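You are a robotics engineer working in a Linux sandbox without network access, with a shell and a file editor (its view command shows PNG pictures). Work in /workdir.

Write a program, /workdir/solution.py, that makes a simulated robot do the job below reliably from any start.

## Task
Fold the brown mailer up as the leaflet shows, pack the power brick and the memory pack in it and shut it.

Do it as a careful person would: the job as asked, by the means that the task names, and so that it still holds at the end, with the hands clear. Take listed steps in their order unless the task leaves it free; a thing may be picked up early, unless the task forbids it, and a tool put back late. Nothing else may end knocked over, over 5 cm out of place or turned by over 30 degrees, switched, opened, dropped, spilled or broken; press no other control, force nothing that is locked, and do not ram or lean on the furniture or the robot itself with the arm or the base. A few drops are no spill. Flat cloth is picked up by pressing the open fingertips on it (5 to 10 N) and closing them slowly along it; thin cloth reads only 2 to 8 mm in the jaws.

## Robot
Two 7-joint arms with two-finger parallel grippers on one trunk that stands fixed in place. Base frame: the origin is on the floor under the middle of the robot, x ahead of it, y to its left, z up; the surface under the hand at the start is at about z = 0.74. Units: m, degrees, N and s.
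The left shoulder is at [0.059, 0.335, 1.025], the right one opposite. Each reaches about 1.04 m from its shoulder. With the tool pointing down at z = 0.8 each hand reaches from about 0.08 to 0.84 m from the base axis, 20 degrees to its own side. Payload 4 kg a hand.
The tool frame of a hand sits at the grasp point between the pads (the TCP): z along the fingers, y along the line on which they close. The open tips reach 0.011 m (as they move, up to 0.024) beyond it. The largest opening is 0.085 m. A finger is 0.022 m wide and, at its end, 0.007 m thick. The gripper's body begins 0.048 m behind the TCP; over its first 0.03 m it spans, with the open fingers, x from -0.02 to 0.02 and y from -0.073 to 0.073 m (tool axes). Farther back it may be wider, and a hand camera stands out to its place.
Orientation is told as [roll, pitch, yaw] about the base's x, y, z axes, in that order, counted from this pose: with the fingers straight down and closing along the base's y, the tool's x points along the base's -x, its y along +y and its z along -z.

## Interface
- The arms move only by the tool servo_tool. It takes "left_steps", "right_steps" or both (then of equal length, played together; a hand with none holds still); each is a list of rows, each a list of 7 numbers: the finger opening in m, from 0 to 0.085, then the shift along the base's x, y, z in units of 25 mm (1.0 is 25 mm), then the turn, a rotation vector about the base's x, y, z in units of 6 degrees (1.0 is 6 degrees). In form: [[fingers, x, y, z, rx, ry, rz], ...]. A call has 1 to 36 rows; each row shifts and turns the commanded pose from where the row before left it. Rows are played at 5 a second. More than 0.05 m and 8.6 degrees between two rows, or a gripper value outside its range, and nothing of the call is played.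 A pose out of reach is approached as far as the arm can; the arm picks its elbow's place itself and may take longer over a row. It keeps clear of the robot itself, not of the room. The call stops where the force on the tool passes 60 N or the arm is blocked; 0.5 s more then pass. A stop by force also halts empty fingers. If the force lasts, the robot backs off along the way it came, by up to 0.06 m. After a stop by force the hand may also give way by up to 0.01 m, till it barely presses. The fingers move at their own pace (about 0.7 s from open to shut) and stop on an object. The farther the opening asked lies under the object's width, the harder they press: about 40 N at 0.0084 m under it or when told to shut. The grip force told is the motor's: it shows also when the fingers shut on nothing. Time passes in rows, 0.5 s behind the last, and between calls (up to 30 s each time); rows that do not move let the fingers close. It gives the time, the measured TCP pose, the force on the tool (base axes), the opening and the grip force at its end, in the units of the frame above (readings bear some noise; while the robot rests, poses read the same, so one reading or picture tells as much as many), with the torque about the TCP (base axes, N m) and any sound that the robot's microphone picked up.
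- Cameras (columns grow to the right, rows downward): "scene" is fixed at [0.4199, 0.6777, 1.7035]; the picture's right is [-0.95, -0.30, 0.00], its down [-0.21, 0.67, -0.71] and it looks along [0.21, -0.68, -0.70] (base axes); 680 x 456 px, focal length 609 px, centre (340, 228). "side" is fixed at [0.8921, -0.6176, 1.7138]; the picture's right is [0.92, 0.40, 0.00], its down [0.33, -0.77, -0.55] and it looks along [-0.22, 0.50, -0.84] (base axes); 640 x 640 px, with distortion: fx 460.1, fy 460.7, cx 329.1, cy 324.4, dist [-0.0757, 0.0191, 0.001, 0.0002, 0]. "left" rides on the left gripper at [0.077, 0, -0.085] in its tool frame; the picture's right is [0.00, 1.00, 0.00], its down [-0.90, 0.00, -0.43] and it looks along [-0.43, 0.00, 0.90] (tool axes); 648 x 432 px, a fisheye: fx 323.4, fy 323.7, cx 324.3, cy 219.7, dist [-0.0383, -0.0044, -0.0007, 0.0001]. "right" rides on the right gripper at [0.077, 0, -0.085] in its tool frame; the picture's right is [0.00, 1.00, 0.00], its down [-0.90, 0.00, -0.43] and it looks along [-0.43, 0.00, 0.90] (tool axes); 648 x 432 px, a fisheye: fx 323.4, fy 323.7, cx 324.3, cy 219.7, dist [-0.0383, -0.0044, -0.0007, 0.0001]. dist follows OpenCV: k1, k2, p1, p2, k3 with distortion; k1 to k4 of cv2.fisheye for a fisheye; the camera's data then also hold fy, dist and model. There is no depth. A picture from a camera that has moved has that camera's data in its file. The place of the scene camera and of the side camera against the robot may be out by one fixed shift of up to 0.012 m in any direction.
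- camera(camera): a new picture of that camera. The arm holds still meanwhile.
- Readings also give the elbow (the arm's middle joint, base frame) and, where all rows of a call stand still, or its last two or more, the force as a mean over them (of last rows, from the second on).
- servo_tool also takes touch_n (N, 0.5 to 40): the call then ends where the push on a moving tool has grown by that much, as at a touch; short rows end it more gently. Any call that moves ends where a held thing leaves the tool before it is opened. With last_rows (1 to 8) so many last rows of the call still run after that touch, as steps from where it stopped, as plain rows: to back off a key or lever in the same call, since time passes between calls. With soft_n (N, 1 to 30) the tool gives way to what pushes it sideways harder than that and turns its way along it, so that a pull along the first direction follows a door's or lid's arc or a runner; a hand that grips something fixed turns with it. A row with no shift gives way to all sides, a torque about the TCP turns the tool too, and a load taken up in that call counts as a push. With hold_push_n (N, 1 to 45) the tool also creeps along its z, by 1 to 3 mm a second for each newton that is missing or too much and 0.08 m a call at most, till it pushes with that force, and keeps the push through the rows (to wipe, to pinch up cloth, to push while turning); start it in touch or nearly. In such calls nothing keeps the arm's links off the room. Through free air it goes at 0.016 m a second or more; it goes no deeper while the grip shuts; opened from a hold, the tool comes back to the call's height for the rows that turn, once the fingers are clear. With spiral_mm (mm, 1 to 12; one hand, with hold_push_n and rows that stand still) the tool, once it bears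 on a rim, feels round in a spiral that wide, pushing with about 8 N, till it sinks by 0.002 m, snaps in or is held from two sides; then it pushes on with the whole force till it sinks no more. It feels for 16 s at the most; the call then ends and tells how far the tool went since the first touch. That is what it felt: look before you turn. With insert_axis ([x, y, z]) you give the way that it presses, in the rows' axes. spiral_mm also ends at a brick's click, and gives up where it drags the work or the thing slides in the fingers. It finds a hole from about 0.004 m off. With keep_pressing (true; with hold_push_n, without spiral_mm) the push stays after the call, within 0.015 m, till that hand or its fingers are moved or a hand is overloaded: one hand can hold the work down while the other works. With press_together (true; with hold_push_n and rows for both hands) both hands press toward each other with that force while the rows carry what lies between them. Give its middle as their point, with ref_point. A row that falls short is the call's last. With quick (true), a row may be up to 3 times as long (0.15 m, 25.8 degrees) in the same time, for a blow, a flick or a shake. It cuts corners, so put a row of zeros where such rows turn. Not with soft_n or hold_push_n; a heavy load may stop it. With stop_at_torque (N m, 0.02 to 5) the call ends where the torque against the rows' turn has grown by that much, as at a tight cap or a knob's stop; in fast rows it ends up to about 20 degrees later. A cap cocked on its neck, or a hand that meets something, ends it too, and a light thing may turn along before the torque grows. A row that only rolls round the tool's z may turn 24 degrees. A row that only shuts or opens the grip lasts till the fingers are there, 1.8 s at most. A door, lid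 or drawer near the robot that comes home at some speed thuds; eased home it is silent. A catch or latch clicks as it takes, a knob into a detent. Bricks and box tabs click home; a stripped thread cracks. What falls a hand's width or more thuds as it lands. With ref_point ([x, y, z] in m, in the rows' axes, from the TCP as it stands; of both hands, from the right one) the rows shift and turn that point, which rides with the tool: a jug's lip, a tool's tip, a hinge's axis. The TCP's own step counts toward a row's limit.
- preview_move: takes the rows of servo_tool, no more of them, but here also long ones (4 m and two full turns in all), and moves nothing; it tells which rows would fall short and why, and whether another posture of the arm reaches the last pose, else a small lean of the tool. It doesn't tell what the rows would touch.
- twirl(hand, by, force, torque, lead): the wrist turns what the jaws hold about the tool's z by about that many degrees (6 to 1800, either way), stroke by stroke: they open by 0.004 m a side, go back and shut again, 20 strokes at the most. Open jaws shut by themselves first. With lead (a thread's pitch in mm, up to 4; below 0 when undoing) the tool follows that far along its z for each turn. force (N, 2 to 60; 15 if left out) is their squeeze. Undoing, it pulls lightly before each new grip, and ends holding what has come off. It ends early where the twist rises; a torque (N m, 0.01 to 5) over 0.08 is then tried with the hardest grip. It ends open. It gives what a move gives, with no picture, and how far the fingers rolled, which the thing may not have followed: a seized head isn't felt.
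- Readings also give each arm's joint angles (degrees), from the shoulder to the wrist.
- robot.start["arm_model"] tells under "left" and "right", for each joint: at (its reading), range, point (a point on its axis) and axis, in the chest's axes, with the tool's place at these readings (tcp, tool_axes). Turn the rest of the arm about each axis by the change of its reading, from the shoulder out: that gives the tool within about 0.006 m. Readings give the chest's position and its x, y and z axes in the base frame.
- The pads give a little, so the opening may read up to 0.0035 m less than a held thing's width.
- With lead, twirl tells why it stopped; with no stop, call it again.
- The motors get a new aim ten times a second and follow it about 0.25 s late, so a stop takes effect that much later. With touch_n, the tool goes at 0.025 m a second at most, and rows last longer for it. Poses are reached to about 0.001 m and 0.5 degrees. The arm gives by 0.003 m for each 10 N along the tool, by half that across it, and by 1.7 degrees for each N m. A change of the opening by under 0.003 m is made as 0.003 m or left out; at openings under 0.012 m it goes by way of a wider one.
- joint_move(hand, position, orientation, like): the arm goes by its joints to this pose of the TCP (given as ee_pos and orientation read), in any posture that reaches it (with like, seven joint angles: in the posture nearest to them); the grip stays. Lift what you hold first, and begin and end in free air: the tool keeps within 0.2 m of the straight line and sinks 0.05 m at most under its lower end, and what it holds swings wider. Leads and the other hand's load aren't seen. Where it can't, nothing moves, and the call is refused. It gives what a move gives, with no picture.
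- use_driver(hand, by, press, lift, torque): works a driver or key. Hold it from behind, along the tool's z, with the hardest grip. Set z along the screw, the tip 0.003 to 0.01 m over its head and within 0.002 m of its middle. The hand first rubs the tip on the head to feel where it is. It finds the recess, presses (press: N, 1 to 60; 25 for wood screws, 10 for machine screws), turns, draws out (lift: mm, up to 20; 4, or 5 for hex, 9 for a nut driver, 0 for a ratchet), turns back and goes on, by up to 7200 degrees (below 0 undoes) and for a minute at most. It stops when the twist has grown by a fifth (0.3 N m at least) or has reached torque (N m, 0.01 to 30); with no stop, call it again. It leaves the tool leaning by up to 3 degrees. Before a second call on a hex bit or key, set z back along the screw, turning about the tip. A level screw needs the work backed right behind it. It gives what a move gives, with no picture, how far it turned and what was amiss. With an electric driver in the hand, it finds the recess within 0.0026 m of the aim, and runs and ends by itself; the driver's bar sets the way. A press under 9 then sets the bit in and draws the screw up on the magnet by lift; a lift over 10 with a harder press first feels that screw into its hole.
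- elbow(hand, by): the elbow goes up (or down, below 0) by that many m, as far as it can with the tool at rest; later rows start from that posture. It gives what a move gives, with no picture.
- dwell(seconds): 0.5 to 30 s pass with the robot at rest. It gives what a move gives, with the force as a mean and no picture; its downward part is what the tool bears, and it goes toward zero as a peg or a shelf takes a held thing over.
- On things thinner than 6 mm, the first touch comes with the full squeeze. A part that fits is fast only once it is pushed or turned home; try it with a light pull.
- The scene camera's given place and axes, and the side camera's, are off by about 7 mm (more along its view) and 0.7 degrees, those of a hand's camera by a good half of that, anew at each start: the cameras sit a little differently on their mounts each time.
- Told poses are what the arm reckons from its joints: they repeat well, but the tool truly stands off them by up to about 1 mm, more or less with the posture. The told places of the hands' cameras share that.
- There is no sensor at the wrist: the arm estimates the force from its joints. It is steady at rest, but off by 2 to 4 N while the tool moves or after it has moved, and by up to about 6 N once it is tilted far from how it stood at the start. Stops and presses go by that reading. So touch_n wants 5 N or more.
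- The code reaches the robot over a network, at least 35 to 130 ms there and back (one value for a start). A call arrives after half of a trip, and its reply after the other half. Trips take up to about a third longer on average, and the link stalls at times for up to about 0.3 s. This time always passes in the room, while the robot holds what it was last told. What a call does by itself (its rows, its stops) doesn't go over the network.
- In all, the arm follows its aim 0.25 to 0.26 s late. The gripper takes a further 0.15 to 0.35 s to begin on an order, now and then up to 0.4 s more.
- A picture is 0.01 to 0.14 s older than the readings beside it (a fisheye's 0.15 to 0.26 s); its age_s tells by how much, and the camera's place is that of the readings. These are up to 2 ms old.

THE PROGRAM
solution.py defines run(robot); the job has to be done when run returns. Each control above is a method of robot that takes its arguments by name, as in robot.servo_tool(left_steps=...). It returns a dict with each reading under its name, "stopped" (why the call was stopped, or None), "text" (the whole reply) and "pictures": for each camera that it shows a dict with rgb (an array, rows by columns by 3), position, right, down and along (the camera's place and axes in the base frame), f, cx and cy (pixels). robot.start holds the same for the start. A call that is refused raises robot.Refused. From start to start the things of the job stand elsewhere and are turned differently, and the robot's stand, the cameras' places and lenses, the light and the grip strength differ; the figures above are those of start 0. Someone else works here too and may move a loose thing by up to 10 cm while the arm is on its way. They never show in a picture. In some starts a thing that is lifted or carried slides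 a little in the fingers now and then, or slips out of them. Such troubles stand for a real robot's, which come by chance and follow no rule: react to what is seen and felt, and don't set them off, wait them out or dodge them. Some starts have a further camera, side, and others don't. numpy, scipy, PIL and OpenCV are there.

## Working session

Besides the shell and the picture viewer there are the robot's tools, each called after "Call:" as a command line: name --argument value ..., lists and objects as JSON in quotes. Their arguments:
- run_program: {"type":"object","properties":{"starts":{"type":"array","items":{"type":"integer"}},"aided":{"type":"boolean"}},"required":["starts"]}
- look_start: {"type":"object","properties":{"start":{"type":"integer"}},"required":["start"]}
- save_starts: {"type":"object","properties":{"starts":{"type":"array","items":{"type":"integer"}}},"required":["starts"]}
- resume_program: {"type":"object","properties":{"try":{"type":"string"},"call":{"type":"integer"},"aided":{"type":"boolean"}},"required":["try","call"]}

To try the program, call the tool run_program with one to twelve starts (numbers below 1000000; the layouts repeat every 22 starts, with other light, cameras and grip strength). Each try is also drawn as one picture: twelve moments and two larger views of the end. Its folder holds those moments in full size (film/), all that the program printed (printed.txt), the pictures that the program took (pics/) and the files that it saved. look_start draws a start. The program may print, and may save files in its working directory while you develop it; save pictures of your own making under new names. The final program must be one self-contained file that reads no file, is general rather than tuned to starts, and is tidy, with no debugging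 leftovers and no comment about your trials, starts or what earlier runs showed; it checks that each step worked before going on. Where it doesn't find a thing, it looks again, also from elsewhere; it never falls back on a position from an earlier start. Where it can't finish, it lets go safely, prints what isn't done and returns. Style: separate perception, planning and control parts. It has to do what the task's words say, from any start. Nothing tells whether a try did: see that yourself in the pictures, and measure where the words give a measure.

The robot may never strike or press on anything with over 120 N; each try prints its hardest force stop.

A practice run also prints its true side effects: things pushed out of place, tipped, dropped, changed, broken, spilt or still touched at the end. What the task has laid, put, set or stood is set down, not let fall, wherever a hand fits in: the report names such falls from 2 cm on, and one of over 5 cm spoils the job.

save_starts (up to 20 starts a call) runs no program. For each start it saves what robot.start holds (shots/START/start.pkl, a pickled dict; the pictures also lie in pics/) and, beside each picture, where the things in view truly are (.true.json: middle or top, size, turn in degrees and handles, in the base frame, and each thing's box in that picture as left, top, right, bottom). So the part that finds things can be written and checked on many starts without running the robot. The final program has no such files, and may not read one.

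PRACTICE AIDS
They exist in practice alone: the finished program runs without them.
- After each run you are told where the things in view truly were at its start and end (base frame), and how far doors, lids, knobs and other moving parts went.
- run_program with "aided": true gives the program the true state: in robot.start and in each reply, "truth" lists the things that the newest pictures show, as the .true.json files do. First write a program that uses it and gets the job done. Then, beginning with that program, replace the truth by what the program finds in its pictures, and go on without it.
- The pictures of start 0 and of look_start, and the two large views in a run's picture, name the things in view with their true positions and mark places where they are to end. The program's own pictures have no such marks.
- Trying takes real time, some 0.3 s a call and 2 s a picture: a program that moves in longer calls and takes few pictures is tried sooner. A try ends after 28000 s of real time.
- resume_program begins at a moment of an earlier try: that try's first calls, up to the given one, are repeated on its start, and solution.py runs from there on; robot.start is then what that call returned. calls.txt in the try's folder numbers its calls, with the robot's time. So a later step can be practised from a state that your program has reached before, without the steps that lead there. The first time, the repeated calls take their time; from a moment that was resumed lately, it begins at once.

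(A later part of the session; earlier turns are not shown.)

Call:
run_program --starts '[136,137,138,139,140,141,142,143,144,145,146,147]'

```text
start 136: the program ran to its end; ended at 1082 s after 435 calls; force stops 0; side effects: none; picture: runs/094_start136/film.png
truly, at the start (base frame, m): brown mailer middle [0.569, 0.202, 0.741], turned 179.0 degrees; power brick middle [0.679, 0.453, 0.752], turned 41.0 degrees; brown mailer inside top [0.569, 0.198, 0.743], turned 179.0 degrees; memory pack middle [0.586, -0.292, 0.749], turned 71.0 degrees; brown mailer right lid wing middle [0.448, 0.014, 0.741], turned to 0.0 degrees (shut 90.0, open 0.0); brown mailer right front ear middle [0.444, 0.299, 0.741], turned to -0.0 degrees (shut 90.0, open 0.0); brown mailer tuck flap middle [0.563, -0.078, 0.741], turned to -0.0 degrees (shut 90.0, open 0.0); brown mailer lid middle [0.565, 0.012, 0.741], turned to -0.0 degrees (shut 90.0, open 0.0); brown mailer front wall middle [0.571, 0.297, 0.741], turned to 0.0 degrees (shut 90.0, open 0.0); brown mailer right back ear middle [0.44, 0.11, 0.741], turned to 0.0 degrees (shut 90.0, open 0.0); brown mailer right outer wall middle [0.432, 0.205, 0.741], turned to 0.0 degrees (shut 90.0, open 0.0); brown mailer back wall middle [0.567, 0.106, 0.741], turned to -0.0 degrees (shut 90.0, open 0.0); brown mailer right wall top middle [0.394, 0.206, 0.741], turned to 0.0 degrees (shut 90.0, open 0.0); brown mailer right inner wall middle [0.357, 0.206, 0.741], turned to 0.0 degrees (shut 90.0, open 0.0); brown mailer left lid wing middle [0.682, 0.009, 0.741], turned to 0.0 degrees (shut 90.0, open 0.0); brown mailer left front ear middle [0.699, 0.293, 0.741], turned to -0.0 degrees (shut 90.0, open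 0.0)
truly, at the end (base frame, m): brown mailer middle [0.551, 0.033, 0.741], turned -90.0 degrees; power brick middle [0.555, 0.048, 0.755], turned -180.0 degrees; brown mailer inside top [0.555, 0.033, 0.743], turned -90.0 degrees; memory pack middle [0.561, -0.021, 0.752], turned -175.0 degrees; brown mailer right wall top middle [0.551, -0.067, 0.809], turned to 91.2 degrees (shut 90.0, open 0.0); brown mailer left wall top middle [0.551, 0.134, 0.809], turned to 92.8 degrees (shut 90.0, open 0.0); brown mailer right front ear middle [0.517, -0.067, 0.775], turned to 89.5 degrees (shut 90.0, open 0.0); brown mailer left front ear middle [0.517, 0.134, 0.775], turned to 89.5 degrees (shut 90.0, open 0.0); brown mailer right outer wall middle [0.551, -0.07, 0.776], turned to 89.6 degrees (shut 90.0, open 0.0); brown mailer right lid wing middle [0.552, -0.058, 0.782], turned to 91.8 degrees (shut 90.0, open 0.0); brown mailer left outer wall middle [0.551, 0.137, 0.776], turned to 89.6 degrees (shut 90.0, open 0.0); brown mailer left lid wing middle [0.552, 0.125, 0.782], turned to 91.9 degrees (shut 90.0, open 0.0); brown mailer right inner wall middle [0.551, -0.063, 0.776], turned to 88.2 degrees (shut 90.0, open 0.0); brown mailer left inner wall middle [0.551, 0.13, 0.776], turned to 86.6 degrees (shut 90.0, open 0.0); brown mailer right back ear middle [0.584, -0.067, 0.774], turned to 89.6 degrees (shut 90.0, open 0.0); brown mailer lid middle [0.551, 0.033, 0.807], turned to 91.1 degrees (shut 90.0, open 0.0)
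truly, parts that move: brown mailer right lid wing turns from 90 (shut) to 0 (open) degrees: 0 at the start, 0 to 157.5 on the way, 91.8 at the end; brown mailer right front ear turns from 90 (shut) to 0 (open) degrees: -0 at the start, -2.6 to 143.6 on the way, 89.5 at the end; brown mailer tuck flap turns from 90 (shut) to 0 (open) degrees: -0 at the start, -0 to 117.4 on the way, 88.5 at the end; brown mailer lid turns from 90 (shut) to 0 (open) degrees: -0 at the start, -2.9 to 91.1 on the way, 91.1 at the end; brown mailer front wall turns from 90 (shut) to 0 (open) degrees: 0 at the start, 0 to 135.8 on the way, 89.2 at the end; brown mailer right back ear turns from 90 (shut) to 0 (open) degrees: 0 at the start, -1.1 to 151.9 on the way, 89.6 at the end; brown mailer right outer wall turns from 90 (shut) to 0 (open) degrees: 0 at the start, 0 to 93.5 on the way, 89.6 at the end; brown mailer back wall turns from 90 (shut) to 0 (open) degrees: -0 at the start, -0 to 136.9 on the way, 91.1 at the end
The mailer is folded, packed and shut.

start 137: the program ran to its end; ended at 1070 s after 431 calls; force stops 0; side effects: none; picture: runs/094_start137/film.png
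truly, at the start (base frame, m): brown mailer middle [0.536, -0.106, 0.741], turned -113.0 degrees; power brick middle [0.656, 0.335, 0.752], turned -118.0 degrees; brown mailer inside top [0.54, -0.108, 0.743], turned -113.0 degrees; memory pack middle [0.634, -0.407, 0.749], turned 152.0 degrees; brown mailer left front ear middle [0.498, 0.048, 0.741], turned to -0.0 degrees (shut 90.0, open 0.0); brown mailer left inner wall middle [0.618, 0.089, 0.741], turned to 0.0 degrees (shut 90.0, open 0.0); brown mailer left wall top middle [0.603, 0.055, 0.741], turned to 0.0 degrees (shut 90.0, open 0.0); brown mailer right inner wall middle [0.454, -0.302, 0.741], turned to 0.0 degrees (shut 90.0, open 0.0); brown mailer right back ear middle [0.573, -0.26, 0.741], turned to 0.0 degrees (shut 90.0, open 0.0); brown mailer left outer wall middle [0.589, 0.02, 0.741], turned to 0.0 degrees (shut 90.0, open 0.0); brown mailer right wall top middle [0.468, -0.268, 0.741], turned to 0.0 degrees (shut 90.0, open 0.0); brown mailer right lid wing middle [0.666, -0.288, 0.741], turned to 0.0 degrees (shut 90.0, open 0.0); brown mailer right outer wall middle [0.483, -0.233, 0.741], turned to 0.0 degrees (shut 90.0, open 0.0); brown mailer left back ear middle [0.672, -0.025, 0.741], turned to 0.0 degrees (shut 90.0, open 0.0); brown mailer front wall middle [0.448, -0.07, 0.741], turned to 0.0 degrees (shut 90.0, open 0.0); brown mailer right front ear middle [0.4, -0.188, 0.741], turned to -0.0 degrees (shut 90.0, open 0.0)
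truly, at the end (base frame, m): brown mailer middle [0.553, 0.032, 0.741], turned -90.0 degrees; power brick middle [0.559, 0.048, 0.755], turned 179.0 degrees; brown mailer inside top [0.557, 0.032, 0.743], turned -90.0 degrees; memory pack middle [0.563, -0.023, 0.752], turned -176.0 degrees; brown mailer right wall top middle [0.552, -0.068, 0.809], turned to 93.0 degrees (shut 90.0, open 0.0); brown mailer left wall top middle [0.553, 0.132, 0.809], turned to 93.0 degrees (shut 90.0, open 0.0); brown mailer right front ear middle [0.518, -0.068, 0.775], turned to 89.5 degrees (shut 90.0, open 0.0); brown mailer left front ear middle [0.519, 0.132, 0.775], turned to 89.5 degrees (shut 90.0, open 0.0); brown mailer right outer wall middle [0.552, -0.071, 0.776], turned to 89.6 degrees (shut 90.0, open 0.0); brown mailer right lid wing middle [0.553, -0.059, 0.782], turned to 92.9 degrees (shut 90.0, open 0.0); brown mailer left outer wall middle [0.553, 0.136, 0.776], turned to 89.6 degrees (shut 90.0, open 0.0); brown mailer left lid wing middle [0.554, 0.123, 0.782], turned to 92.9 degrees (shut 90.0, open 0.0); brown mailer right inner wall middle [0.552, -0.064, 0.776], turned to 86.4 degrees (shut 90.0, open 0.0); brown mailer left inner wall middle [0.553, 0.128, 0.776], turned to 86.4 degrees (shut 90.0, open 0.0); brown mailer right back ear middle [0.585, -0.068, 0.774], turned to 89.6 degrees (shut 90.0, open 0.0); brown mailer left back ear middle [0.587, 0.132, 0.774], turned to 89.6 degrees (shut 90.0, open 0.0)
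truly, parts that move: brown mailer left front ear turns from 90 (shut) to 0 (open) degrees: -0 at the start, -1.8 to 147.3 on the way, 89.5 at the end; brown mailer left inner wall turns from 90 (shut) to 0 (open) degrees: 0 at the start, 0 to 108.7 on the way, 86.4 at the end; brown mailer left wall top turns from 90 (shut) to 0 (open) degrees: 0 at the start, 0 to 99.3 on the way, 93 at the end; brown mailer right inner wall turns from 90 (shut) to 0 (open) degrees: 0 at the start, 0 to 108.6 on the way, 86.4 at the end; brown mailer right back ear turns from 90 (shut) to 0 (open) degrees: 0 at the start, -1.1 to 148.1 on the way, 89.6 at the end; brown mailer left outer wall turns from 90 (shut) to 0 (open) degrees: 0 at the start, -0.1 to 90.4 on the way, 89.6 at the end; brown mailer right wall top turns from 90 (shut) to 0 (open) degrees: 0 at the start, 0 to 98.8 on the way, 93 at the end; brown mailer right lid wing turns from 90 (shut) to 0 (open) degrees: 0 at the start, 0 to 160.3 on the way, 92.9 at the end
Trying again: the left hand does not hold what it should
The mailer is folded, packed and shut.

start 138: the program ran to its end; ended at 1115 s after 436 calls; force stops 0; side effects: none; picture: runs/094_start138/film.png
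truly, at the start (base frame, m): brown mailer middle [0.483, 0.045, 0.741], turned -122.0 degrees; power brick middle [0.698, 0.312, 0.752], turned 180.0 degrees; brown mailer inside top [0.486, 0.042, 0.743], turned -122.0 degrees; memory pack middle [0.569, -0.351, 0.749], turned 84.0 degrees; brown mailer right back ear middle [0.495, -0.113, 0.741], turned to 0.0 degrees (shut 90.0, open 0.0); brown mailer right lid wing middle [0.582, -0.156, 0.741], turned to 0.0 degrees (shut 90.0, open 0.0); brown mailer left inner wall middle [0.595, 0.224, 0.741], turned to 0.0 degrees (shut 90.0, open 0.0); brown mailer left wall top middle [0.575, 0.193, 0.741], turned to 0.0 degrees (shut 90.0, open 0.0); brown mailer left front ear middle [0.47, 0.203, 0.741], turned to -0.0 degrees (shut 90.0, open 0.0); brown mailer right wall top middle [0.39, -0.104, 0.741], turned to 0.0 degrees (shut 90.0, open 0.0); brown mailer right outer wall middle [0.41, -0.072, 0.741], turned to 0.0 degrees (shut 90.0, open 0.0); brown mailer right inner wall middle [0.371, -0.135, 0.741], turned to 0.0 degrees (shut 90.0, open 0.0); brown mailer left outer wall middle [0.555, 0.161, 0.741], turned to 0.0 degrees (shut 90.0, open 0.0); brown mailer lid middle [0.644, -0.056, 0.741], turned to -0.0 degrees (shut 90.0, open 0.0); brown mailer back wall middle [0.564, -0.006, 0.741], turned to -0.0 degrees (shut 90.0, open 0.0); brown mailer tuck flap middle [0.72, -0.103, 0.741], turned to -0.0 degrees (shut 90.0, open 0.0)
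truly, at the end (base frame, m): brown mailer middle [0.549, 0.036, 0.741], turned -90.0 degrees; power brick middle [0.556, 0.051, 0.755], turned 0.0 degrees; brown mailer inside top [0.553, 0.036, 0.743], turned -90.0 degrees; memory pack middle [0.561, -0.018, 0.752], turned -174.0 degrees; brown mailer right wall top middle [0.549, -0.064, 0.809], turned to 92.6 degrees (shut 90.0, open 0.0); brown mailer left wall top middle [0.549, 0.136, 0.809], turned to 92.5 degrees (shut 90.0, open 0.0); brown mailer right front ear middle [0.515, -0.064, 0.775], turned to 89.5 degrees (shut 90.0, open 0.0); brown mailer left front ear middle [0.515, 0.136, 0.775], turned to 89.5 degrees (shut 90.0, open 0.0); brown mailer right outer wall middle [0.549, -0.068, 0.776], turned to 89.6 degrees (shut 90.0, open 0.0); brown mailer right lid wing middle [0.55, -0.055, 0.782], turned to 92.1 degrees (shut 90.0, open 0.0); brown mailer left outer wall middle [0.549, 0.14, 0.776], turned to 89.6 degrees (shut 90.0, open 0.0); brown mailer left lid wing middle [0.55, 0.127, 0.782], turned to 91.8 degrees (shut 90.0, open 0.0); brown mailer right inner wall middle [0.549, -0.06, 0.776], turned to 86.8 degrees (shut 90.0, open 0.0); brown mailer left inner wall middle [0.549, 0.132, 0.776], turned to 86.9 degrees (shut 90.0, open 0.0); brown mailer right back ear middle [0.583, -0.064, 0.774], turned to 89.6 degrees (shut 90.0, open 0.0); brown mailer left back ear middle [0.583, 0.136, 0.774], turned to 89.6 degrees (shut 90.0, open 0.0)
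truly, parts that move: brown mailer right back ear turns from 90 (shut) to 0 (open) degrees: 0 at the start, -1.1 to 146.6 on the way, 89.6 at the end; brown mailer right lid wing turns from 90 (shut) to 0 (open) degrees: 0 at the start, 0 to 159.6 on the way, 92.1 at the end; brown mailer left inner wall turns from 90 (shut) to 0 (open) degrees: 0 at the start, 0 to 108.8 on the way, 86.9 at the end; brown mailer left wall top turns from 90 (shut) to 0 (open) degrees: 0 at the start, 0 to 98.5 on the way, 92.5 at the end; brown mailer left front ear turns from 90 (shut) to 0 (open) degrees: -0 at the start, -2.3 to 148.4 on the way, 89.5 at the end; brown mailer right wall top turns from 90 (shut) to 0 (open) degrees: 0 at the start, 0 to 98.2 on the way, 92.6 at the end; brown mailer right outer wall turns from 90 (shut) to 0 (open) degrees: 0 at the start, 0 to 93.1 on the way, 89.6 at the end; brown mailer right inner wall turns from 90 (shut) to 0 (open) degrees: 0 at the start, 0 to 107.1 on the way, 86.8 at the end
The mailer is folded, packed and shut.

start 139: the program ran to its end; ended at 1174 s after 473 calls; force stops 0; side effects: none; picture: runs/094_start139/film.png
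truly, at the start (base frame, m): brown mailer middle [0.597, -0.017, 0.741], turned -84.0 degrees; power brick middle [0.829, 0.24, 0.752], turned 134.0 degrees; brown mailer inside top [0.601, -0.016, 0.743], turned -84.0 degrees; memory pack middle [0.737, -0.381, 0.749], turned -16.0 degrees; brown mailer right front ear middle [0.516, -0.153, 0.741], turned to -0.0 degrees (shut 90.0, open 0.0); brown mailer right wall top middle [0.615, -0.19, 0.741], turned to 0.0 degrees (shut 90.0, open 0.0); brown mailer right inner wall middle [0.619, -0.227, 0.741], turned to 0.0 degrees (shut 90.0, open 0.0); brown mailer right outer wall middle [0.611, -0.153, 0.741], turned to 0.0 degrees (shut 90.0, open 0.0); brown mailer front wall middle [0.502, -0.026, 0.741], turned to 0.0 degrees (shut 90.0, open 0.0); brown mailer right back ear middle [0.704, -0.134, 0.741], turned to 0.0 degrees (shut 90.0, open 0.0); brown mailer back wall middle [0.692, -0.007, 0.741], turned to -0.0 degrees (shut 90.0, open 0.0); brown mailer left front ear middle [0.49, 0.101, 0.741], turned to -0.0 degrees (shut 90.0, open 0.0); brown mailer right lid wing middle [0.798, -0.114, 0.741], turned to 0.0 degrees (shut 90.0, open 0.0); brown mailer left outer wall middle [0.583, 0.12, 0.741], turned to 0.0 degrees (shut 90.0, open 0.0); brown mailer lid middle [0.785, 0.003, 0.741], turned to -0.0 degrees (shut 90.0, open 0.0); brown mailer left back ear middle [0.677, 0.12, 0.741], turned to 0.0 degrees (shut 90.0, open 0.0)
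truly, at the end (base frame, m): brown mailer middle [0.57, 0.032, 0.741], turned -87.0 degrees; power brick middle [0.577, 0.05, 0.755], turned -177.0 degrees; brown mailer inside top [0.574, 0.032, 0.743], turned -87.0 degrees; memory pack middle [0.584, -0.021, 0.752], turned 7.0 degrees; brown mailer right wall top middle [0.574, -0.068, 0.81], turned to 90.3 degrees (shut 90.0, open 0.0); brown mailer left wall top middle [0.565, 0.132, 0.809], turned to 92.8 degrees (shut 90.0, open 0.0); brown mailer right front ear middle [0.54, -0.07, 0.774], turned to 89.5 degrees (shut 90.0, open 0.0); brown mailer left front ear middle [0.531, 0.13, 0.774], turned to 89.5 degrees (shut 90.0, open 0.0); brown mailer right outer wall middle [0.575, -0.072, 0.776], turned to 89.6 degrees (shut 90.0, open 0.0); brown mailer right lid wing middle [0.575, -0.059, 0.782], turned to 91.9 degrees (shut 90.0, open 0.0); brown mailer left outer wall middle [0.565, 0.135, 0.776], turned to 89.6 degrees (shut 90.0, open 0.0); brown mailer left lid wing middle [0.567, 0.123, 0.782], turned to 91.2 degrees (shut 90.0, open 0.0); brown mailer right inner wall middle [0.574, -0.064, 0.776], turned to 89.1 degrees (shut 90.0, open 0.0); brown mailer left inner wall middle [0.566, 0.128, 0.776], turned to 86.6 degrees (shut 90.0, open 0.0); brown mailer left back ear middle [0.599, 0.133, 0.774], turned to 89.6 degrees (shut 90.0, open 0.0); brown mailer right back ear middle [0.608, -0.067, 0.774], turned to 89.6 degrees (shut 90.0, open 0.0)
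truly, parts that move: brown mailer right front ear turns from 90 (shut) to 0 (open) degrees: -0 at the start, -1.4 to 149.3 on the way, 89.5 at the end; brown mailer right wall top turns from 90 (shut) to 0 (open) degrees: 0 at the start, 0 to 98.8 on the way, 90.3 at the end; brown mailer right inner wall turns from 90 (shut) to 0 (open) degrees: 0 at the start, 0 to 109.2 on the way, 89.1 at the end; brown mailer right outer wall turns from 90 (shut) to 0 (open) degrees: 0 at the start, 0 to 93.5 on the way, 89.6 at the end; brown mailer front wall turns from 90 (shut) to 0 (open) degrees: 0 at the start, 0 to 135 on the way, 89.7 at the end; brown mailer right back ear turns from 90 (shut) to 0 (open) degrees: 0 at the start, -1.1 to 146.9 on the way, 89.6 at the end; brown mailer back wall turns from 90 (shut) to 0 (open) degrees: -0 at the start, -0 to 136.8 on the way, 90.7 at the end; brown mailer left front ear turns from 90 (shut) to 0 (open) degrees: -0 at the start, -1.4 to 149.3 on the way, 89.5 at the end
Trying again: the left hand does not hold what it should
The mailer is folded, packed and shut.

start 140: the program ran to its end; ended at 1099 s after 433 calls; force stops 0; side effects: none; picture: runs/094_start140/film.png
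truly, at the start (base frame, m): brown mailer middle [0.56, 0.138, 0.741], turned -127.0 degrees; power brick middle [0.789, 0.353, 0.752], turned 98.0 degrees; brown mailer inside top [0.563, 0.136, 0.743], turned -127.0 degrees; memory pack middle [0.716, -0.258, 0.749], turned -50.0 degrees; brown mailer right inner wall middle [0.432, -0.03, 0.741], turned to 0.0 degrees (shut 90.0, open 0.0); brown mailer right wall top middle [0.454, -0.001, 0.741], turned to 0.0 degrees (shut 90.0, open 0.0); brown mailer right outer wall middle [0.477, 0.029, 0.741], turned to 0.0 degrees (shut 90.0, open 0.0); brown mailer right back ear middle [0.558, -0.02, 0.741], turned to 0.0 degrees (shut 90.0, open 0.0); brown mailer front wall middle [0.484, 0.196, 0.741], turned to 0.0 degrees (shut 90.0, open 0.0); brown mailer left front ear middle [0.562, 0.297, 0.741], turned to -0.0 degrees (shut 90.0, open 0.0); brown mailer right front ear middle [0.408, 0.094, 0.741], turned to -0.0 degrees (shut 90.0, open 0.0); brown mailer right lid wing middle [0.64, -0.07, 0.741], turned to 0.0 degrees (shut 90.0, open 0.0); brown mailer left outer wall middle [0.643, 0.248, 0.741], turned to 0.0 degrees (shut 90.0, open 0.0); brown mailer left wall top middle [0.666, 0.278, 0.741], turned to 0.0 degrees (shut 90.0, open 0.0); brown mailer back wall middle [0.636, 0.08, 0.741], turned to -0.0 degrees (shut 90.0, open 0.0); brown mailer left inner wall middle [0.688, 0.307, 0.741], turned to 0.0 degrees (shut 90.0, open 0.0)
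truly, at the end (base frame, m): brown mailer middle [0.549, 0.035, 0.741], turned -91.0 degrees; power brick middle [0.554, 0.051, 0.755], turned 180.0 degrees; brown mailer inside top [0.553, 0.035, 0.743], turned -91.0 degrees; brown mailer right wall top middle [0.548, -0.065, 0.809], turned to 91.8 degrees (shut 90.0, open 0.0); brown mailer left wall top middle [0.55, 0.135, 0.809], turned to 92.7 degrees (shut 90.0, open 0.0); brown mailer right front ear middle [0.513, -0.065, 0.775], turned to 89.5 degrees (shut 90.0, open 0.0); brown mailer right outer wall middle [0.548, -0.069, 0.776], turned to 89.6 degrees (shut 90.0, open 0.0); brown mailer right lid wing middle [0.548, -0.057, 0.782], turned to 91.0 degrees (shut 90.0, open 0.0); brown mailer left front ear middle [0.515, 0.135, 0.775], turned to 89.5 degrees (shut 90.0, open 0.0); brown mailer right inner wall middle [0.548, -0.061, 0.776], turned to 87.6 degrees (shut 90.0, open 0.0); brown mailer left outer wall middle [0.55, 0.138, 0.776], turned to 89.6 degrees (shut 90.0, open 0.0); brown mailer left lid wing middle [0.55, 0.126, 0.782], turned to 91.6 degrees (shut 90.0, open 0.0); brown mailer left inner wall middle [0.549, 0.131, 0.776], turned to 86.7 degrees (shut 90.0, open 0.0); brown mailer right back ear middle [0.581, -0.065, 0.774], turned to 89.6 degrees (shut 90.0, open 0.0); brown mailer left back ear middle [0.583, 0.135, 0.774], turned to 89.6 degrees (shut 90.0, open 0.0); brown mailer lid middle [0.549, 0.035, 0.807], turned to 91.1 degrees (shut 90.0, open 0.0)
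truly, parts that move: brown mailer right inner wall turns from 90 (shut) to 0 (open) degrees: 0 at the start, 0 to 108.9 on the way, 87.6 at the end; brown mailer right wall top turns from 90 (shut) to 0 (open) degrees: 0 at the start, 0 to 98.2 on the way, 91.8 at the end; brown mailer right outer wall turns from 90 (shut) to 0 (open) degrees: 0 at the start, 0 to 93.1 on the way, 89.6 at the end; brown mailer right back ear turns from 90 (shut) to 0 (open) degrees: 0 at the start, -1.1 to 146.9 on the way, 89.6 at the end; brown mailer front wall turns from 90 (shut) to 0 (open) degrees: 0 at the start, 0 to 135.2 on the way, 89.2 at the end; brown mailer left front ear turns from 90 (shut) to 0 (open) degrees: -0 at the start, -1.8 to 150.2 on the way, 89.5 at the end; brown mailer right front ear turns from 90 (shut) to 0 (open) degrees: -0 at the start, -1.8 to 148 on the way, 89.5 at the end; brown mailer right lid wing turns from 90 (shut) to 0 (open) degrees: 0 at the start, 0 to 157 on the way, 91 at the end
The mailer is folded, packed and shut.

start 141: the program ran to its end; ended at 1030 s after 422 calls; force stops 0; side effects: none; picture: runs/094_start141/film.png
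truly, at the start (base frame, m): brown mailer middle [0.446, -0.004, 0.741], turned -76.0 degrees; power brick middle [0.637, 0.251, 0.752], turned -157.0 degrees; brown mailer inside top [0.45, -0.003, 0.743], turned -76.0 degrees; memory pack middle [0.629, -0.268, 0.749], turned 5.0 degrees; brown mailer left back ear middle [0.507, 0.142, 0.741], turned to 0.0 degrees (shut 90.0, open 0.0); brown mailer left lid wing middle [0.602, 0.156, 0.741], turned to 0.0 degrees (shut 90.0, open 0.0); brown mailer left wall top middle [0.404, 0.166, 0.741], turned to 0.0 degrees (shut 90.0, open 0.0); brown mailer left outer wall middle [0.413, 0.129, 0.741], turned to 0.0 degrees (shut 90.0, open 0.0); brown mailer left inner wall middle [0.395, 0.201, 0.741], turned to 0.0 degrees (shut 90.0, open 0.0); brown mailer back wall middle [0.539, 0.019, 0.741], turned to -0.0 degrees (shut 90.0, open 0.0); brown mailer right front ear middle [0.386, -0.151, 0.741], turned to -0.0 degrees (shut 90.0, open 0.0); brown mailer right wall top middle [0.489, -0.174, 0.741], turned to 0.0 degrees (shut 90.0, open 0.0); brown mailer right outer wall middle [0.48, -0.137, 0.741], turned to 0.0 degrees (shut 90.0, open 0.0); brown mailer lid middle [0.63, 0.042, 0.741], turned to -0.0 degrees (shut 90.0, open 0.0); brown mailer right inner wall middle [0.497, -0.209, 0.741], turned to 0.0 degrees (shut 90.0, open 0.0); brown mailer left front ear middle [0.324, 0.097, 0.741], turned to -0.0 degrees (shut 90.0, open 0.0)
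truly, at the end (base frame, m): brown mailer middle [0.554, 0.035, 0.741], turned -90.0 degrees; power brick middle [0.559, 0.051, 0.755], turned 1.0 degrees; brown mailer inside top [0.558, 0.035, 0.743], turned -90.0 degrees; memory pack middle [0.567, -0.019, 0.752], turned -175.0 degrees; brown mailer right wall top middle [0.555, -0.065, 0.809], turned to 93.8 degrees (shut 90.0, open 0.0); brown mailer left wall top middle [0.553, 0.135, 0.809], turned to 92.8 degrees (shut 90.0, open 0.0); brown mailer right front ear middle [0.52, -0.065, 0.775], turned to 89.5 degrees (shut 90.0, open 0.0); brown mailer left front ear middle [0.519, 0.135, 0.775], turned to 89.5 degrees (shut 90.0, open 0.0); brown mailer right outer wall middle [0.555, -0.068, 0.776], turned to 89.6 degrees (shut 90.0, open 0.0); brown mailer right lid wing middle [0.555, -0.056, 0.782], turned to 92.2 degrees (shut 90.0, open 0.0); brown mailer left outer wall middle [0.553, 0.139, 0.776], turned to 89.6 degrees (shut 90.0, open 0.0); brown mailer left lid wing middle [0.554, 0.126, 0.782], turned to 91.6 degrees (shut 90.0, open 0.0); brown mailer right inner wall middle [0.555, -0.061, 0.776], turned to 85.6 degrees (shut 90.0, open 0.0); brown mailer left inner wall middle [0.553, 0.132, 0.776], turned to 86.6 degrees (shut 90.0, open 0.0); brown mailer right back ear middle [0.588, -0.065, 0.774], turned to 89.6 degrees (shut 90.0, open 0.0); brown mailer left back ear middle [0.586, 0.136, 0.774], turned to 89.6 degrees (shut 90.0, open 0.0)
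truly, parts that move: brown mailer left back ear turns from 90 (shut) to 0 (open) degrees: 0 at the start, -3.5 to 152.4 on the way, 89.6 at the end; brown mailer left lid wing turns from 90 (shut) to 0 (open) degrees: 0 at the start, -1.1 to 158.3 on the way, 91.6 at the end; brown mailer left wall top turns from 90 (shut) to 0 (open) degrees: 0 at the start, 0 to 99.1 on the way, 92.8 at the end; brown mailer left outer wall turns from 90 (shut) to 0 (open) degrees: 0 at the start, -0.1 to 90.4 on the way, 89.6 at the end; brown mailer left inner wall turns from 90 (shut) to 0 (open) degrees: 0 at the start, 0 to 108.4 on the way, 86.6 at the end; brown mailer back wall turns from 90 (shut) to 0 (open) degrees: -0 at the start, -0 to 136.9 on the way, 91.1 at the end; brown mailer right front ear turns from 90 (shut) to 0 (open) degrees: -0 at the start, -3.1 to 147.2 on the way, 89.5 at the end; brown mailer right wall top turns from 90 (shut) to 0 (open) degrees: 0 at the start, 0 to 98.6 on the way, 93.8 at the end
The mailer is folded, packed and shut.

start 142: the program ran to its end; ended at 1153 s after 458 calls; force stops 0; side effects: none; picture: runs/094_start142/film.png
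truly, at the start (base frame, m): brown mailer middle [0.574, -0.013, 0.741], turned 121.0 degrees; power brick middle [0.668, 0.404, 0.752], turned -75.0 degrees; brown mailer inside top [0.571, -0.015, 0.743], turned 121.0 degrees; memory pack middle [0.831, -0.333, 0.749], turned 69.0 degrees; brown mailer left lid wing middle [0.472, -0.212, 0.741], turned to 0.0 degrees (shut 90.0, open 0.0); brown mailer right inner wall middle [0.465, 0.168, 0.741], turned to 0.0 degrees (shut 90.0, open 0.0); brown mailer right wall top middle [0.484, 0.137, 0.741], turned to 0.0 degrees (shut 90.0, open 0.0); brown mailer right outer wall middle [0.503, 0.105, 0.741], turned to 0.0 degrees (shut 90.0, open 0.0); brown mailer left back ear middle [0.559, -0.171, 0.741], turned to 0.0 degrees (shut 90.0, open 0.0); brown mailer right front ear middle [0.589, 0.145, 0.741], turned to -0.0 degrees (shut 90.0, open 0.0); brown mailer lid middle [0.412, -0.111, 0.741], turned to -0.0 degrees (shut 90.0, open 0.0); brown mailer tuck flap middle [0.335, -0.158, 0.741], turned to -0.0 degrees (shut 90.0, open 0.0); brown mailer right back ear middle [0.428, 0.047, 0.741], turned to 0.0 degrees (shut 90.0, open 0.0); brown mailer back wall middle [0.492, -0.063, 0.741], turned to -0.0 degrees (shut 90.0, open 0.0); brown mailer left outer wall middle [0.645, -0.131, 0.741], turned to -0.0 degrees (shut 90.0, open 0.0); brown mailer left wall top middle [0.664, -0.163, 0.741], turned to 0.0 degrees (shut 90.0, open 0.0)
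truly, at the end (base frame, m): brown mailer middle [0.555, 0.036, 0.741], turned -89.0 degrees; power brick middle [0.561, 0.053, 0.755], turned 1.0 degrees; brown mailer inside top [0.559, 0.036, 0.743], turned -89.0 degrees; memory pack middle [0.566, -0.018, 0.752], turned -176.0 degrees; brown mailer left wall top middle [0.553, 0.137, 0.809], turned to 92.5 degrees (shut 90.0, open 0.0); brown mailer right wall top middle [0.558, -0.064, 0.809], turned to 92.7 degrees (shut 90.0, open 0.0); brown mailer right front ear middle [0.523, -0.065, 0.775], turned to 89.5 degrees (shut 90.0, open 0.0); brown mailer left front ear middle [0.519, 0.136, 0.775], turned to 89.5 degrees (shut 90.0, open 0.0); brown mailer left outer wall middle [0.553, 0.14, 0.776], turned to 89.6 degrees (shut 90.0, open 0.0); brown mailer right outer wall middle [0.558, -0.067, 0.776], turned to 89.6 degrees (shut 90.0, open 0.0); brown mailer left lid wing middle [0.554, 0.128, 0.782], turned to 91.5 degrees (shut 90.0, open 0.0); brown mailer right lid wing middle [0.558, -0.055, 0.782], turned to 91.8 degrees (shut 90.0, open 0.0); brown mailer left inner wall middle [0.553, 0.133, 0.776], turned to 86.9 degrees (shut 90.0, open 0.0); brown mailer right inner wall middle [0.558, -0.06, 0.776], turned to 86.7 degrees (shut 90.0, open 0.0); brown mailer left back ear middle [0.587, 0.137, 0.774], turned to 89.6 degrees (shut 90.0, open 0.0); brown mailer right back ear middle [0.591, -0.063, 0.774], turned to 89.6 degrees (shut 90.0, open 0.0)
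truly, parts that move: brown mailer left lid wing turns from 90 (shut) to 0 (open) degrees: 0 at the start, -1.1 to 156.6 on the way, 91.5 at the end; brown mailer right inner wall turns from 90 (shut) to 0 (open) degrees: 0 at the start, 0 to 109.6 on the way, 86.7 at the end; brown mailer right wall top turns from 90 (shut) to 0 (open) degrees: 0 at the start, 0 to 98.1 on the way, 92.7 at the end; brown mailer right outer wall turns from 90 (shut) to 0 (open) degrees: 0 at the start, 0 to 93 on the way, 89.6 at the end; brown mailer left back ear turns from 90 (shut) to 0 (open) degrees: 0 at the start, -4 to 157.6 on the way, 89.6 at the end; brown mailer right front ear turns from 90 (shut) to 0 (open) degrees: -0 at the start, -2.2 to 148.4 on the way, 89.5 at the end; brown mailer lid turns from 90 (shut) to 0 (open) degrees: -0 at the start, -3.1 to 91.1 on the way, 91.1 at the end; brown mailer tuck flap turns from 90 (shut) to 0 (open) degrees: -0 at the start, -0 to 117.9 on the way, 88.6 at the end
The mailer is folded, packed and shut.

start 143: the program ran to its end; ended at 1090 s after 424 calls; force stops 0; side effects: none; picture: runs/094_start143/film.png
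truly, at the start (base frame, m): brown mailer middle [0.599, 0.021, 0.741], turned -81.0 degrees; power brick middle [0.644, 0.355, 0.752], turned -165.0 degrees; brown mailer inside top [0.603, 0.022, 0.743], turned -81.0 degrees; memory pack middle [0.923, -0.275, 0.749], turned -131.0 degrees; brown mailer right front ear middle [0.526, -0.12, 0.741], turned to -0.0 degrees (shut 90.0, open 0.0); brown mailer right inner wall middle [0.633, -0.188, 0.741], turned to 0.0 degrees (shut 90.0, open 0.0); brown mailer right wall top middle [0.627, -0.152, 0.741], turned to 0.0 degrees (shut 90.0, open 0.0); brown mailer right outer wall middle [0.621, -0.115, 0.741], turned to 0.0 degrees (shut 90.0, open 0.0); brown mailer left inner wall middle [0.564, 0.23, 0.741], turned to 0.0 degrees (shut 90.0, open 0.0); brown mailer left wall top middle [0.57, 0.193, 0.741], turned to 0.0 degrees (shut 90.0, open 0.0); brown mailer left front ear middle [0.485, 0.131, 0.741], turned to -0.0 degrees (shut 90.0, open 0.0); brown mailer front wall middle [0.505, 0.005, 0.741], turned to 0.0 degrees (shut 90.0, open 0.0); brown mailer left outer wall middle [0.576, 0.157, 0.741], turned to 0.0 degrees (shut 90.0, open 0.0); brown mailer right back ear middle [0.712, -0.09, 0.741], turned to 0.0 degrees (shut 90.0, open 0.0); brown mailer left back ear middle [0.671, 0.162, 0.741], turned to 0.0 degrees (shut 90.0, open 0.0); brown mailer back wall middle [0.693, 0.036, 0.741], turned to -0.0 degrees (shut 90.0, open 0.0)
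truly, at the end (base frame, m): brown mailer middle [0.568, 0.032, 0.741], turned -89.0 degrees; power brick middle [0.574, 0.047, 0.755], turned -179.0 degrees; brown mailer inside top [0.572, 0.032, 0.743], turned -89.0 degrees; memory pack middle [0.581, -0.022, 0.752], turned -175.0 degrees; brown mailer right wall top middle [0.569, -0.068, 0.809], turned to 90.8 degrees (shut 90.0, open 0.0); brown mailer left wall top middle [0.567, 0.133, 0.809], turned to 92.6 degrees (shut 90.0, open 0.0); brown mailer right front ear middle [0.535, -0.068, 0.775], turned to 89.5 degrees (shut 90.0, open 0.0); brown mailer left front ear middle [0.533, 0.132, 0.775], turned to 89.5 degrees (shut 90.0, open 0.0); brown mailer right outer wall middle [0.57, -0.071, 0.776], turned to 89.6 degrees (shut 90.0, open 0.0); brown mailer right lid wing middle [0.57, -0.059, 0.782], turned to 91.7 degrees (shut 90.0, open 0.0); brown mailer left outer wall middle [0.567, 0.136, 0.776], turned to 89.6 degrees (shut 90.0, open 0.0); brown mailer left lid wing middle [0.568, 0.124, 0.782], turned to 90.5 degrees (shut 90.0, open 0.0); brown mailer right inner wall middle [0.569, -0.064, 0.776], turned to 88.6 degrees (shut 90.0, open 0.0); brown mailer left inner wall middle [0.567, 0.129, 0.776], turned to 86.8 degrees (shut 90.0, open 0.0); brown mailer right back ear middle [0.603, -0.067, 0.774], turned to 89.6 degrees (shut 90.0, open 0.0); brown mailer left back ear middle [0.6, 0.133, 0.774], turned to 89.6 degrees (shut 90.0, open 0.0)
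truly, parts that move: brown mailer right front ear turns from 90 (shut) to 0 (open) degrees: -0 at the start, -1 to 148.8 on the way, 89.5 at the end; brown mailer right inner wall turns from 90 (shut) to 0 (open) degrees: 0 at the start, 0 to 109.8 on the way, 88.6 at the end; brown mailer right wall top turns from 90 (shut) to 0 (open) degrees: 0 at the start, 0 to 98.1 on the way, 90.8 at the end; brown mailer right outer wall turns from 90 (shut) to 0 (open) degrees: 0 at the start, 0 to 93.4 on the way, 89.6 at the end; brown mailer left inner wall turns from 90 (shut) to 0 (open) degrees: 0 at the start, 0 to 108.9 on the way, 86.8 at the end; brown mailer left wall top turns from 90 (shut) to 0 (open) degrees: 0 at the start, 0 to 98.8 on the way, 92.6 at the end; brown mailer left front ear turns from 90 (shut) to 0 (open) degrees: -0 at the start, -1 to 148.4 on the way, 89.5 at the end; brown mailer front wall turns from 90 (shut) to 0 (open) degrees: 0 at the start, 0 to 134.7 on the way, 89.2 at the end
The mailer is folded, packed and shut.

start 144: the program ran to its end; ended at 1065 s after 435 calls; force stops 0; side effects: none; picture: runs/094_start144/film.png
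truly, at the start (base frame, m): brown mailer middle [0.523, 0.04, 0.741], turned -88.0 degrees; power brick middle [0.686, 0.352, 0.752], turned -131.0 degrees; brown mailer inside top [0.527, 0.04, 0.743], turned -88.0 degrees; memory pack middle [0.709, -0.197, 0.749], turned -4.0 degrees; brown mailer left wall top middle [0.518, 0.215, 0.741], turned to 0.0 degrees (shut 90.0, open 0.0); brown mailer left inner wall middle [0.517, 0.251, 0.741], turned to 0.0 degrees (shut 90.0, open 0.0); brown mailer left outer wall middle [0.519, 0.177, 0.741], turned to 0.0 degrees (shut 90.0, open 0.0); brown mailer left front ear middle [0.425, 0.164, 0.741], turned to -0.0 degrees (shut 90.0, open 0.0); brown mailer right front ear middle [0.433, -0.091, 0.741], turned to -0.0 degrees (shut 90.0, open 0.0); brown mailer left back ear middle [0.614, 0.17, 0.741], turned to 0.0 degrees (shut 90.0, open 0.0); brown mailer right outer wall middle [0.528, -0.098, 0.741], turned to 0.0 degrees (shut 90.0, open 0.0); brown mailer right wall top middle [0.529, -0.135, 0.741], turned to 0.0 degrees (shut 90.0, open 0.0); brown mailer right inner wall middle [0.53, -0.172, 0.741], turned to 0.0 degrees (shut 90.0, open 0.0); brown mailer front wall middle [0.428, 0.037, 0.741], turned to 0.0 degrees (shut 90.0, open 0.0); brown mailer right back ear middle [0.621, -0.085, 0.741], turned to 0.0 degrees (shut 90.0, open 0.0); brown mailer back wall middle [0.619, 0.043, 0.741], turned to -0.0 degrees (shut 90.0, open 0.0)
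truly, at the end (base frame, m): brown mailer middle [0.556, 0.034, 0.741], turned -89.0 degrees; power brick middle [0.561, 0.053, 0.755], turned 0.0 degrees; brown mailer inside top [0.56, 0.034, 0.743], turned -89.0 degrees; memory pack middle [0.566, -0.021, 0.752], turned -176.0 degrees; brown mailer right wall top middle [0.557, -0.066, 0.809], turned to 92.5 degrees (shut 90.0, open 0.0); brown mailer left wall top middle [0.555, 0.134, 0.809], turned to 92.5 degrees (shut 90.0, open 0.0); brown mailer right front ear middle [0.523, -0.067, 0.775], turned to 89.5 degrees (shut 90.0, open 0.0); brown mailer right lid wing middle [0.557, -0.058, 0.782], turned to 90.8 degrees (shut 90.0, open 0.0); brown mailer right outer wall middle [0.557, -0.07, 0.776], turned to 89.6 degrees (shut 90.0, open 0.0); brown mailer left front ear middle [0.521, 0.134, 0.775], turned to 89.5 degrees (shut 90.0, open 0.0); brown mailer left lid wing middle [0.555, 0.126, 0.782], turned to 89.1 degrees (shut 90.0, open 0.0); brown mailer left outer wall middle [0.555, 0.137, 0.776], turned to 89.6 degrees (shut 90.0, open 0.0); brown mailer right inner wall middle [0.557, -0.063, 0.776], turned to 86.9 degrees (shut 90.0, open 0.0); brown mailer left inner wall middle [0.555, 0.13, 0.776], turned to 86.9 degrees (shut 90.0, open 0.0); brown mailer right back ear middle [0.59, -0.066, 0.774], turned to 89.6 degrees (shut 90.0, open 0.0); brown mailer left back ear middle [0.588, 0.134, 0.774], turned to 89.6 degrees (shut 90.0, open 0.0)
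truly, parts that move: brown mailer left wall top turns from 90 (shut) to 0 (open) degrees: 0 at the start, 0 to 99 on the way, 92.5 at the end; brown mailer left inner wall turns from 90 (shut) to 0 (open) degrees: 0 at the start, 0 to 106.6 on the way, 86.9 at the end; brown mailer left outer wall turns from 90 (shut) to 0 (open) degrees: 0 at the start, -0.1 to 90.4 on the way, 89.6 at the end; brown mailer left front ear turns from 90 (shut) to 0 (open) degrees: -0 at the start, -0.6 to 150.3 on the way, 89.5 at the end; brown mailer right front ear turns from 90 (shut) to 0 (open) degrees: -0 at the start, -0.6 to 147.9 on the way, 89.5 at the end; brown mailer left back ear turns from 90 (shut) to 0 (open) degrees: 0 at the start, -3.6 to 152.9 on the way, 89.6 at the end; brown mailer right outer wall turns from 90 (shut) to 0 (open) degrees: 0 at the start, 0 to 93.3 on the way, 89.6 at the end; brown mailer right wall top turns from 90 (shut) to 0 (open) degrees: 0 at the start, 0 to 98 on the way, 92.5 at the end
The mailer is folded, packed and shut.

start 145: the program ran to its end; ended at 1114 s after 437 calls; force stops 0; side effects: none; picture: runs/094_start145/film.png
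truly, at the start (base frame, m): brown mailer middle [0.566, 0.066, 0.741], turned -131.0 degrees; power brick middle [0.646, 0.382, 0.752], turned -108.0 degrees; brown mailer inside top [0.569, 0.064, 0.743], turned -131.0 degrees; memory pack middle [0.813, -0.275, 0.749], turned -63.0 degrees; brown mailer left front ear middle [0.579, 0.224, 0.741], turned to -0.0 degrees (shut 90.0, open 0.0); brown mailer front wall middle [0.494, 0.129, 0.741], turned to 0.0 degrees (shut 90.0, open 0.0); brown mailer left outer wall middle [0.656, 0.17, 0.741], turned to 0.0 degrees (shut 90.0, open 0.0); brown mailer left wall top middle [0.681, 0.198, 0.741], turned to 0.0 degrees (shut 90.0, open 0.0); brown mailer left inner wall middle [0.705, 0.226, 0.741], turned to 0.0 degrees (shut 90.0, open 0.0); brown mailer right front ear middle [0.411, 0.032, 0.741], turned to -0.0 degrees (shut 90.0, open 0.0); brown mailer left back ear middle [0.721, 0.101, 0.741], turned to 0.0 degrees (shut 90.0, open 0.0); brown mailer right outer wall middle [0.476, -0.037, 0.741], turned to 0.0 degrees (shut 90.0, open 0.0); brown mailer back wall middle [0.638, 0.003, 0.741], turned to -0.0 degrees (shut 90.0, open 0.0); brown mailer right wall top middle [0.451, -0.065, 0.741], turned to 0.0 degrees (shut 90.0, open 0.0)
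truly, at the end (base frame, m): brown mailer middle [0.516, 0.038, 0.741], turned -93.0 degrees; power brick middle [0.526, 0.052, 0.755], turned -4.0 degrees; brown mailer inside top [0.52, 0.037, 0.743], turned -93.0 degrees; memory pack middle [0.525, -0.018, 0.752], turned 0.0 degrees; brown mailer right wall top middle [0.511, -0.063, 0.809], turned to 92.4 degrees (shut 90.0, open 0.0); brown mailer left wall top middle [0.522, 0.138, 0.809], turned to 92.3 degrees (shut 90.0, open 0.0); brown mailer right front ear middle [0.477, -0.061, 0.775], turned to 89.5 degrees (shut 90.0, open 0.0); brown mailer left front ear middle [0.488, 0.139, 0.775], turned to 89.5 degrees (shut 90.0, open 0.0); brown mailer right outer wall middle [0.511, -0.066, 0.776], turned to 89.6 degrees (shut 90.0, open 0.0); brown mailer right lid wing middle [0.512, -0.053, 0.782], turned to 92.4 degrees (shut 90.0, open 0.0); brown mailer left outer wall middle [0.522, 0.141, 0.776], turned to 89.6 degrees (shut 90.0, open 0.0); brown mailer right inner wall middle [0.511, -0.059, 0.776], turned to 87.0 degrees (shut 90.0, open 0.0); brown mailer left lid wing middle [0.522, 0.129, 0.782], turned to 90.6 degrees (shut 90.0, open 0.0); brown mailer left inner wall middle [0.522, 0.134, 0.776], turned to 87.1 degrees (shut 90.0, open 0.0); brown mailer right back ear middle [0.544, -0.064, 0.774], turned to 89.6 degrees (shut 90.0, open 0.0); brown mailer left back ear middle [0.555, 0.136, 0.774], turned to 89.6 degrees (shut 90.0, open 0.0)
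truly, parts that move: brown mailer left front ear turns from 90 (shut) to 0 (open) degrees: -0 at the start, -1.8 to 147.1 on the way, 89.5 at the end; brown mailer front wall turns from 90 (shut) to 0 (open) degrees: 0 at the start, 0 to 135.3 on the way, 89.2 at the end; brown mailer left outer wall turns from 90 (shut) to 0 (open) degrees: 0 at the start, -0.1 to 90.4 on the way, 89.6 at the end; brown mailer left wall top turns from 90 (shut) to 0 (open) degrees: 0 at the start, 0 to 99.2 on the way, 92.3 at the end; brown mailer left inner wall turns from 90 (shut) to 0 (open) degrees: 0 at the start, 0 to 108.5 on the way, 87.1 at the end; brown mailer right front ear turns from 90 (shut) to 0 (open) degrees: -0 at the start, -1.8 to 149.8 on the way, 89.5 at the end; brown mailer left back ear turns from 90 (shut) to 0 (open) degrees: 0 at the start, -3.6 to 150.9 on the way, 89.6 at the end; brown mailer right outer wall turns from 90 (shut) to 0 (open) degrees: 0 at the start, 0 to 93.2 on the way, 89.6 at the end
The mailer is folded, packed and shut.

start 146: the program ran to its end; ended at 1062 s after 426 calls; force stops 0; side effects: none; picture: runs/094_start146/film.png
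truly, at the start (base frame, m): brown mailer middle [0.557, 0.087, 0.741], turned -69.0 degrees; power brick middle [0.634, 0.39, 0.752], turned -59.0 degrees; brown mailer inside top [0.561, 0.088, 0.743], turned -69.0 degrees; memory pack middle [0.699, -0.349, 0.749], turned 80.0 degrees; brown mailer left wall top middle [0.493, 0.249, 0.741], turned to 0.0 degrees (shut 90.0, open 0.0); brown mailer left outer wall middle [0.507, 0.215, 0.741], turned to 0.0 degrees (shut 90.0, open 0.0); brown mailer left inner wall middle [0.48, 0.284, 0.741], turned to 0.0 degrees (shut 90.0, open 0.0); brown mailer left front ear middle [0.423, 0.171, 0.741], turned to -0.0 degrees (shut 90.0, open 0.0); brown mailer left back ear middle [0.598, 0.24, 0.741], turned to 0.0 degrees (shut 90.0, open 0.0); brown mailer right front ear middle [0.516, -0.067, 0.741], turned to -0.0 degrees (shut 90.0, open 0.0); brown mailer front wall middle [0.468, 0.052, 0.741], turned to 0.0 degrees (shut 90.0, open 0.0); brown mailer back wall middle [0.646, 0.121, 0.741], turned to -0.0 degrees (shut 90.0, open 0.0); brown mailer right outer wall middle [0.607, -0.041, 0.741], turned to 0.0 degrees (shut 90.0, open 0.0); brown mailer left lid wing middle [0.691, 0.265, 0.741], turned to 0.0 degrees (shut 90.0, open 0.0); brown mailer right wall top middle [0.621, -0.076, 0.741], turned to 0.0 degrees (shut 90.0, open 0.0); brown mailer right inner wall middle [0.634, -0.11, 0.741], turned to 0.0 degrees (shut 90.0, open 0.0)
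truly, at the end (base frame, m): brown mailer middle [0.551, 0.036, 0.741], turned -90.0 degrees; power brick middle [0.558, 0.051, 0.755], turned -1.0 degrees; brown mailer inside top [0.555, 0.036, 0.743], turned -90.0 degrees; memory pack middle [0.562, -0.018, 0.752], turned -175.0 degrees; brown mailer right wall top middle [0.55, -0.064, 0.809], turned to 92.2 degrees (shut 90.0, open 0.0); brown mailer left wall top middle [0.551, 0.137, 0.809], turned to 92.7 degrees (shut 90.0, open 0.0); brown mailer left front ear middle [0.517, 0.137, 0.775], turned to 89.5 degrees (shut 90.0, open 0.0); brown mailer right front ear middle [0.516, -0.063, 0.775], turned to 89.5 degrees (shut 90.0, open 0.0); brown mailer right outer wall middle [0.55, -0.067, 0.776], turned to 89.6 degrees (shut 90.0, open 0.0); brown mailer left outer wall middle [0.551, 0.14, 0.776], turned to 89.6 degrees (shut 90.0, open 0.0); brown mailer right lid wing middle [0.551, -0.055, 0.782], turned to 91.1 degrees (shut 90.0, open 0.0); brown mailer left lid wing middle [0.552, 0.128, 0.782], turned to 91.4 degrees (shut 90.0, open 0.0); brown mailer right inner wall middle [0.55, -0.06, 0.776], turned to 87.2 degrees (shut 90.0, open 0.0); brown mailer left inner wall middle [0.551, 0.133, 0.776], turned to 86.7 degrees (shut 90.0, open 0.0); brown mailer right back ear middle [0.583, -0.064, 0.774], turned to 89.6 degrees (shut 90.0, open 0.0); brown mailer left back ear middle [0.584, 0.136, 0.774], turned to 89.6 degrees (shut 90.0, open 0.0)
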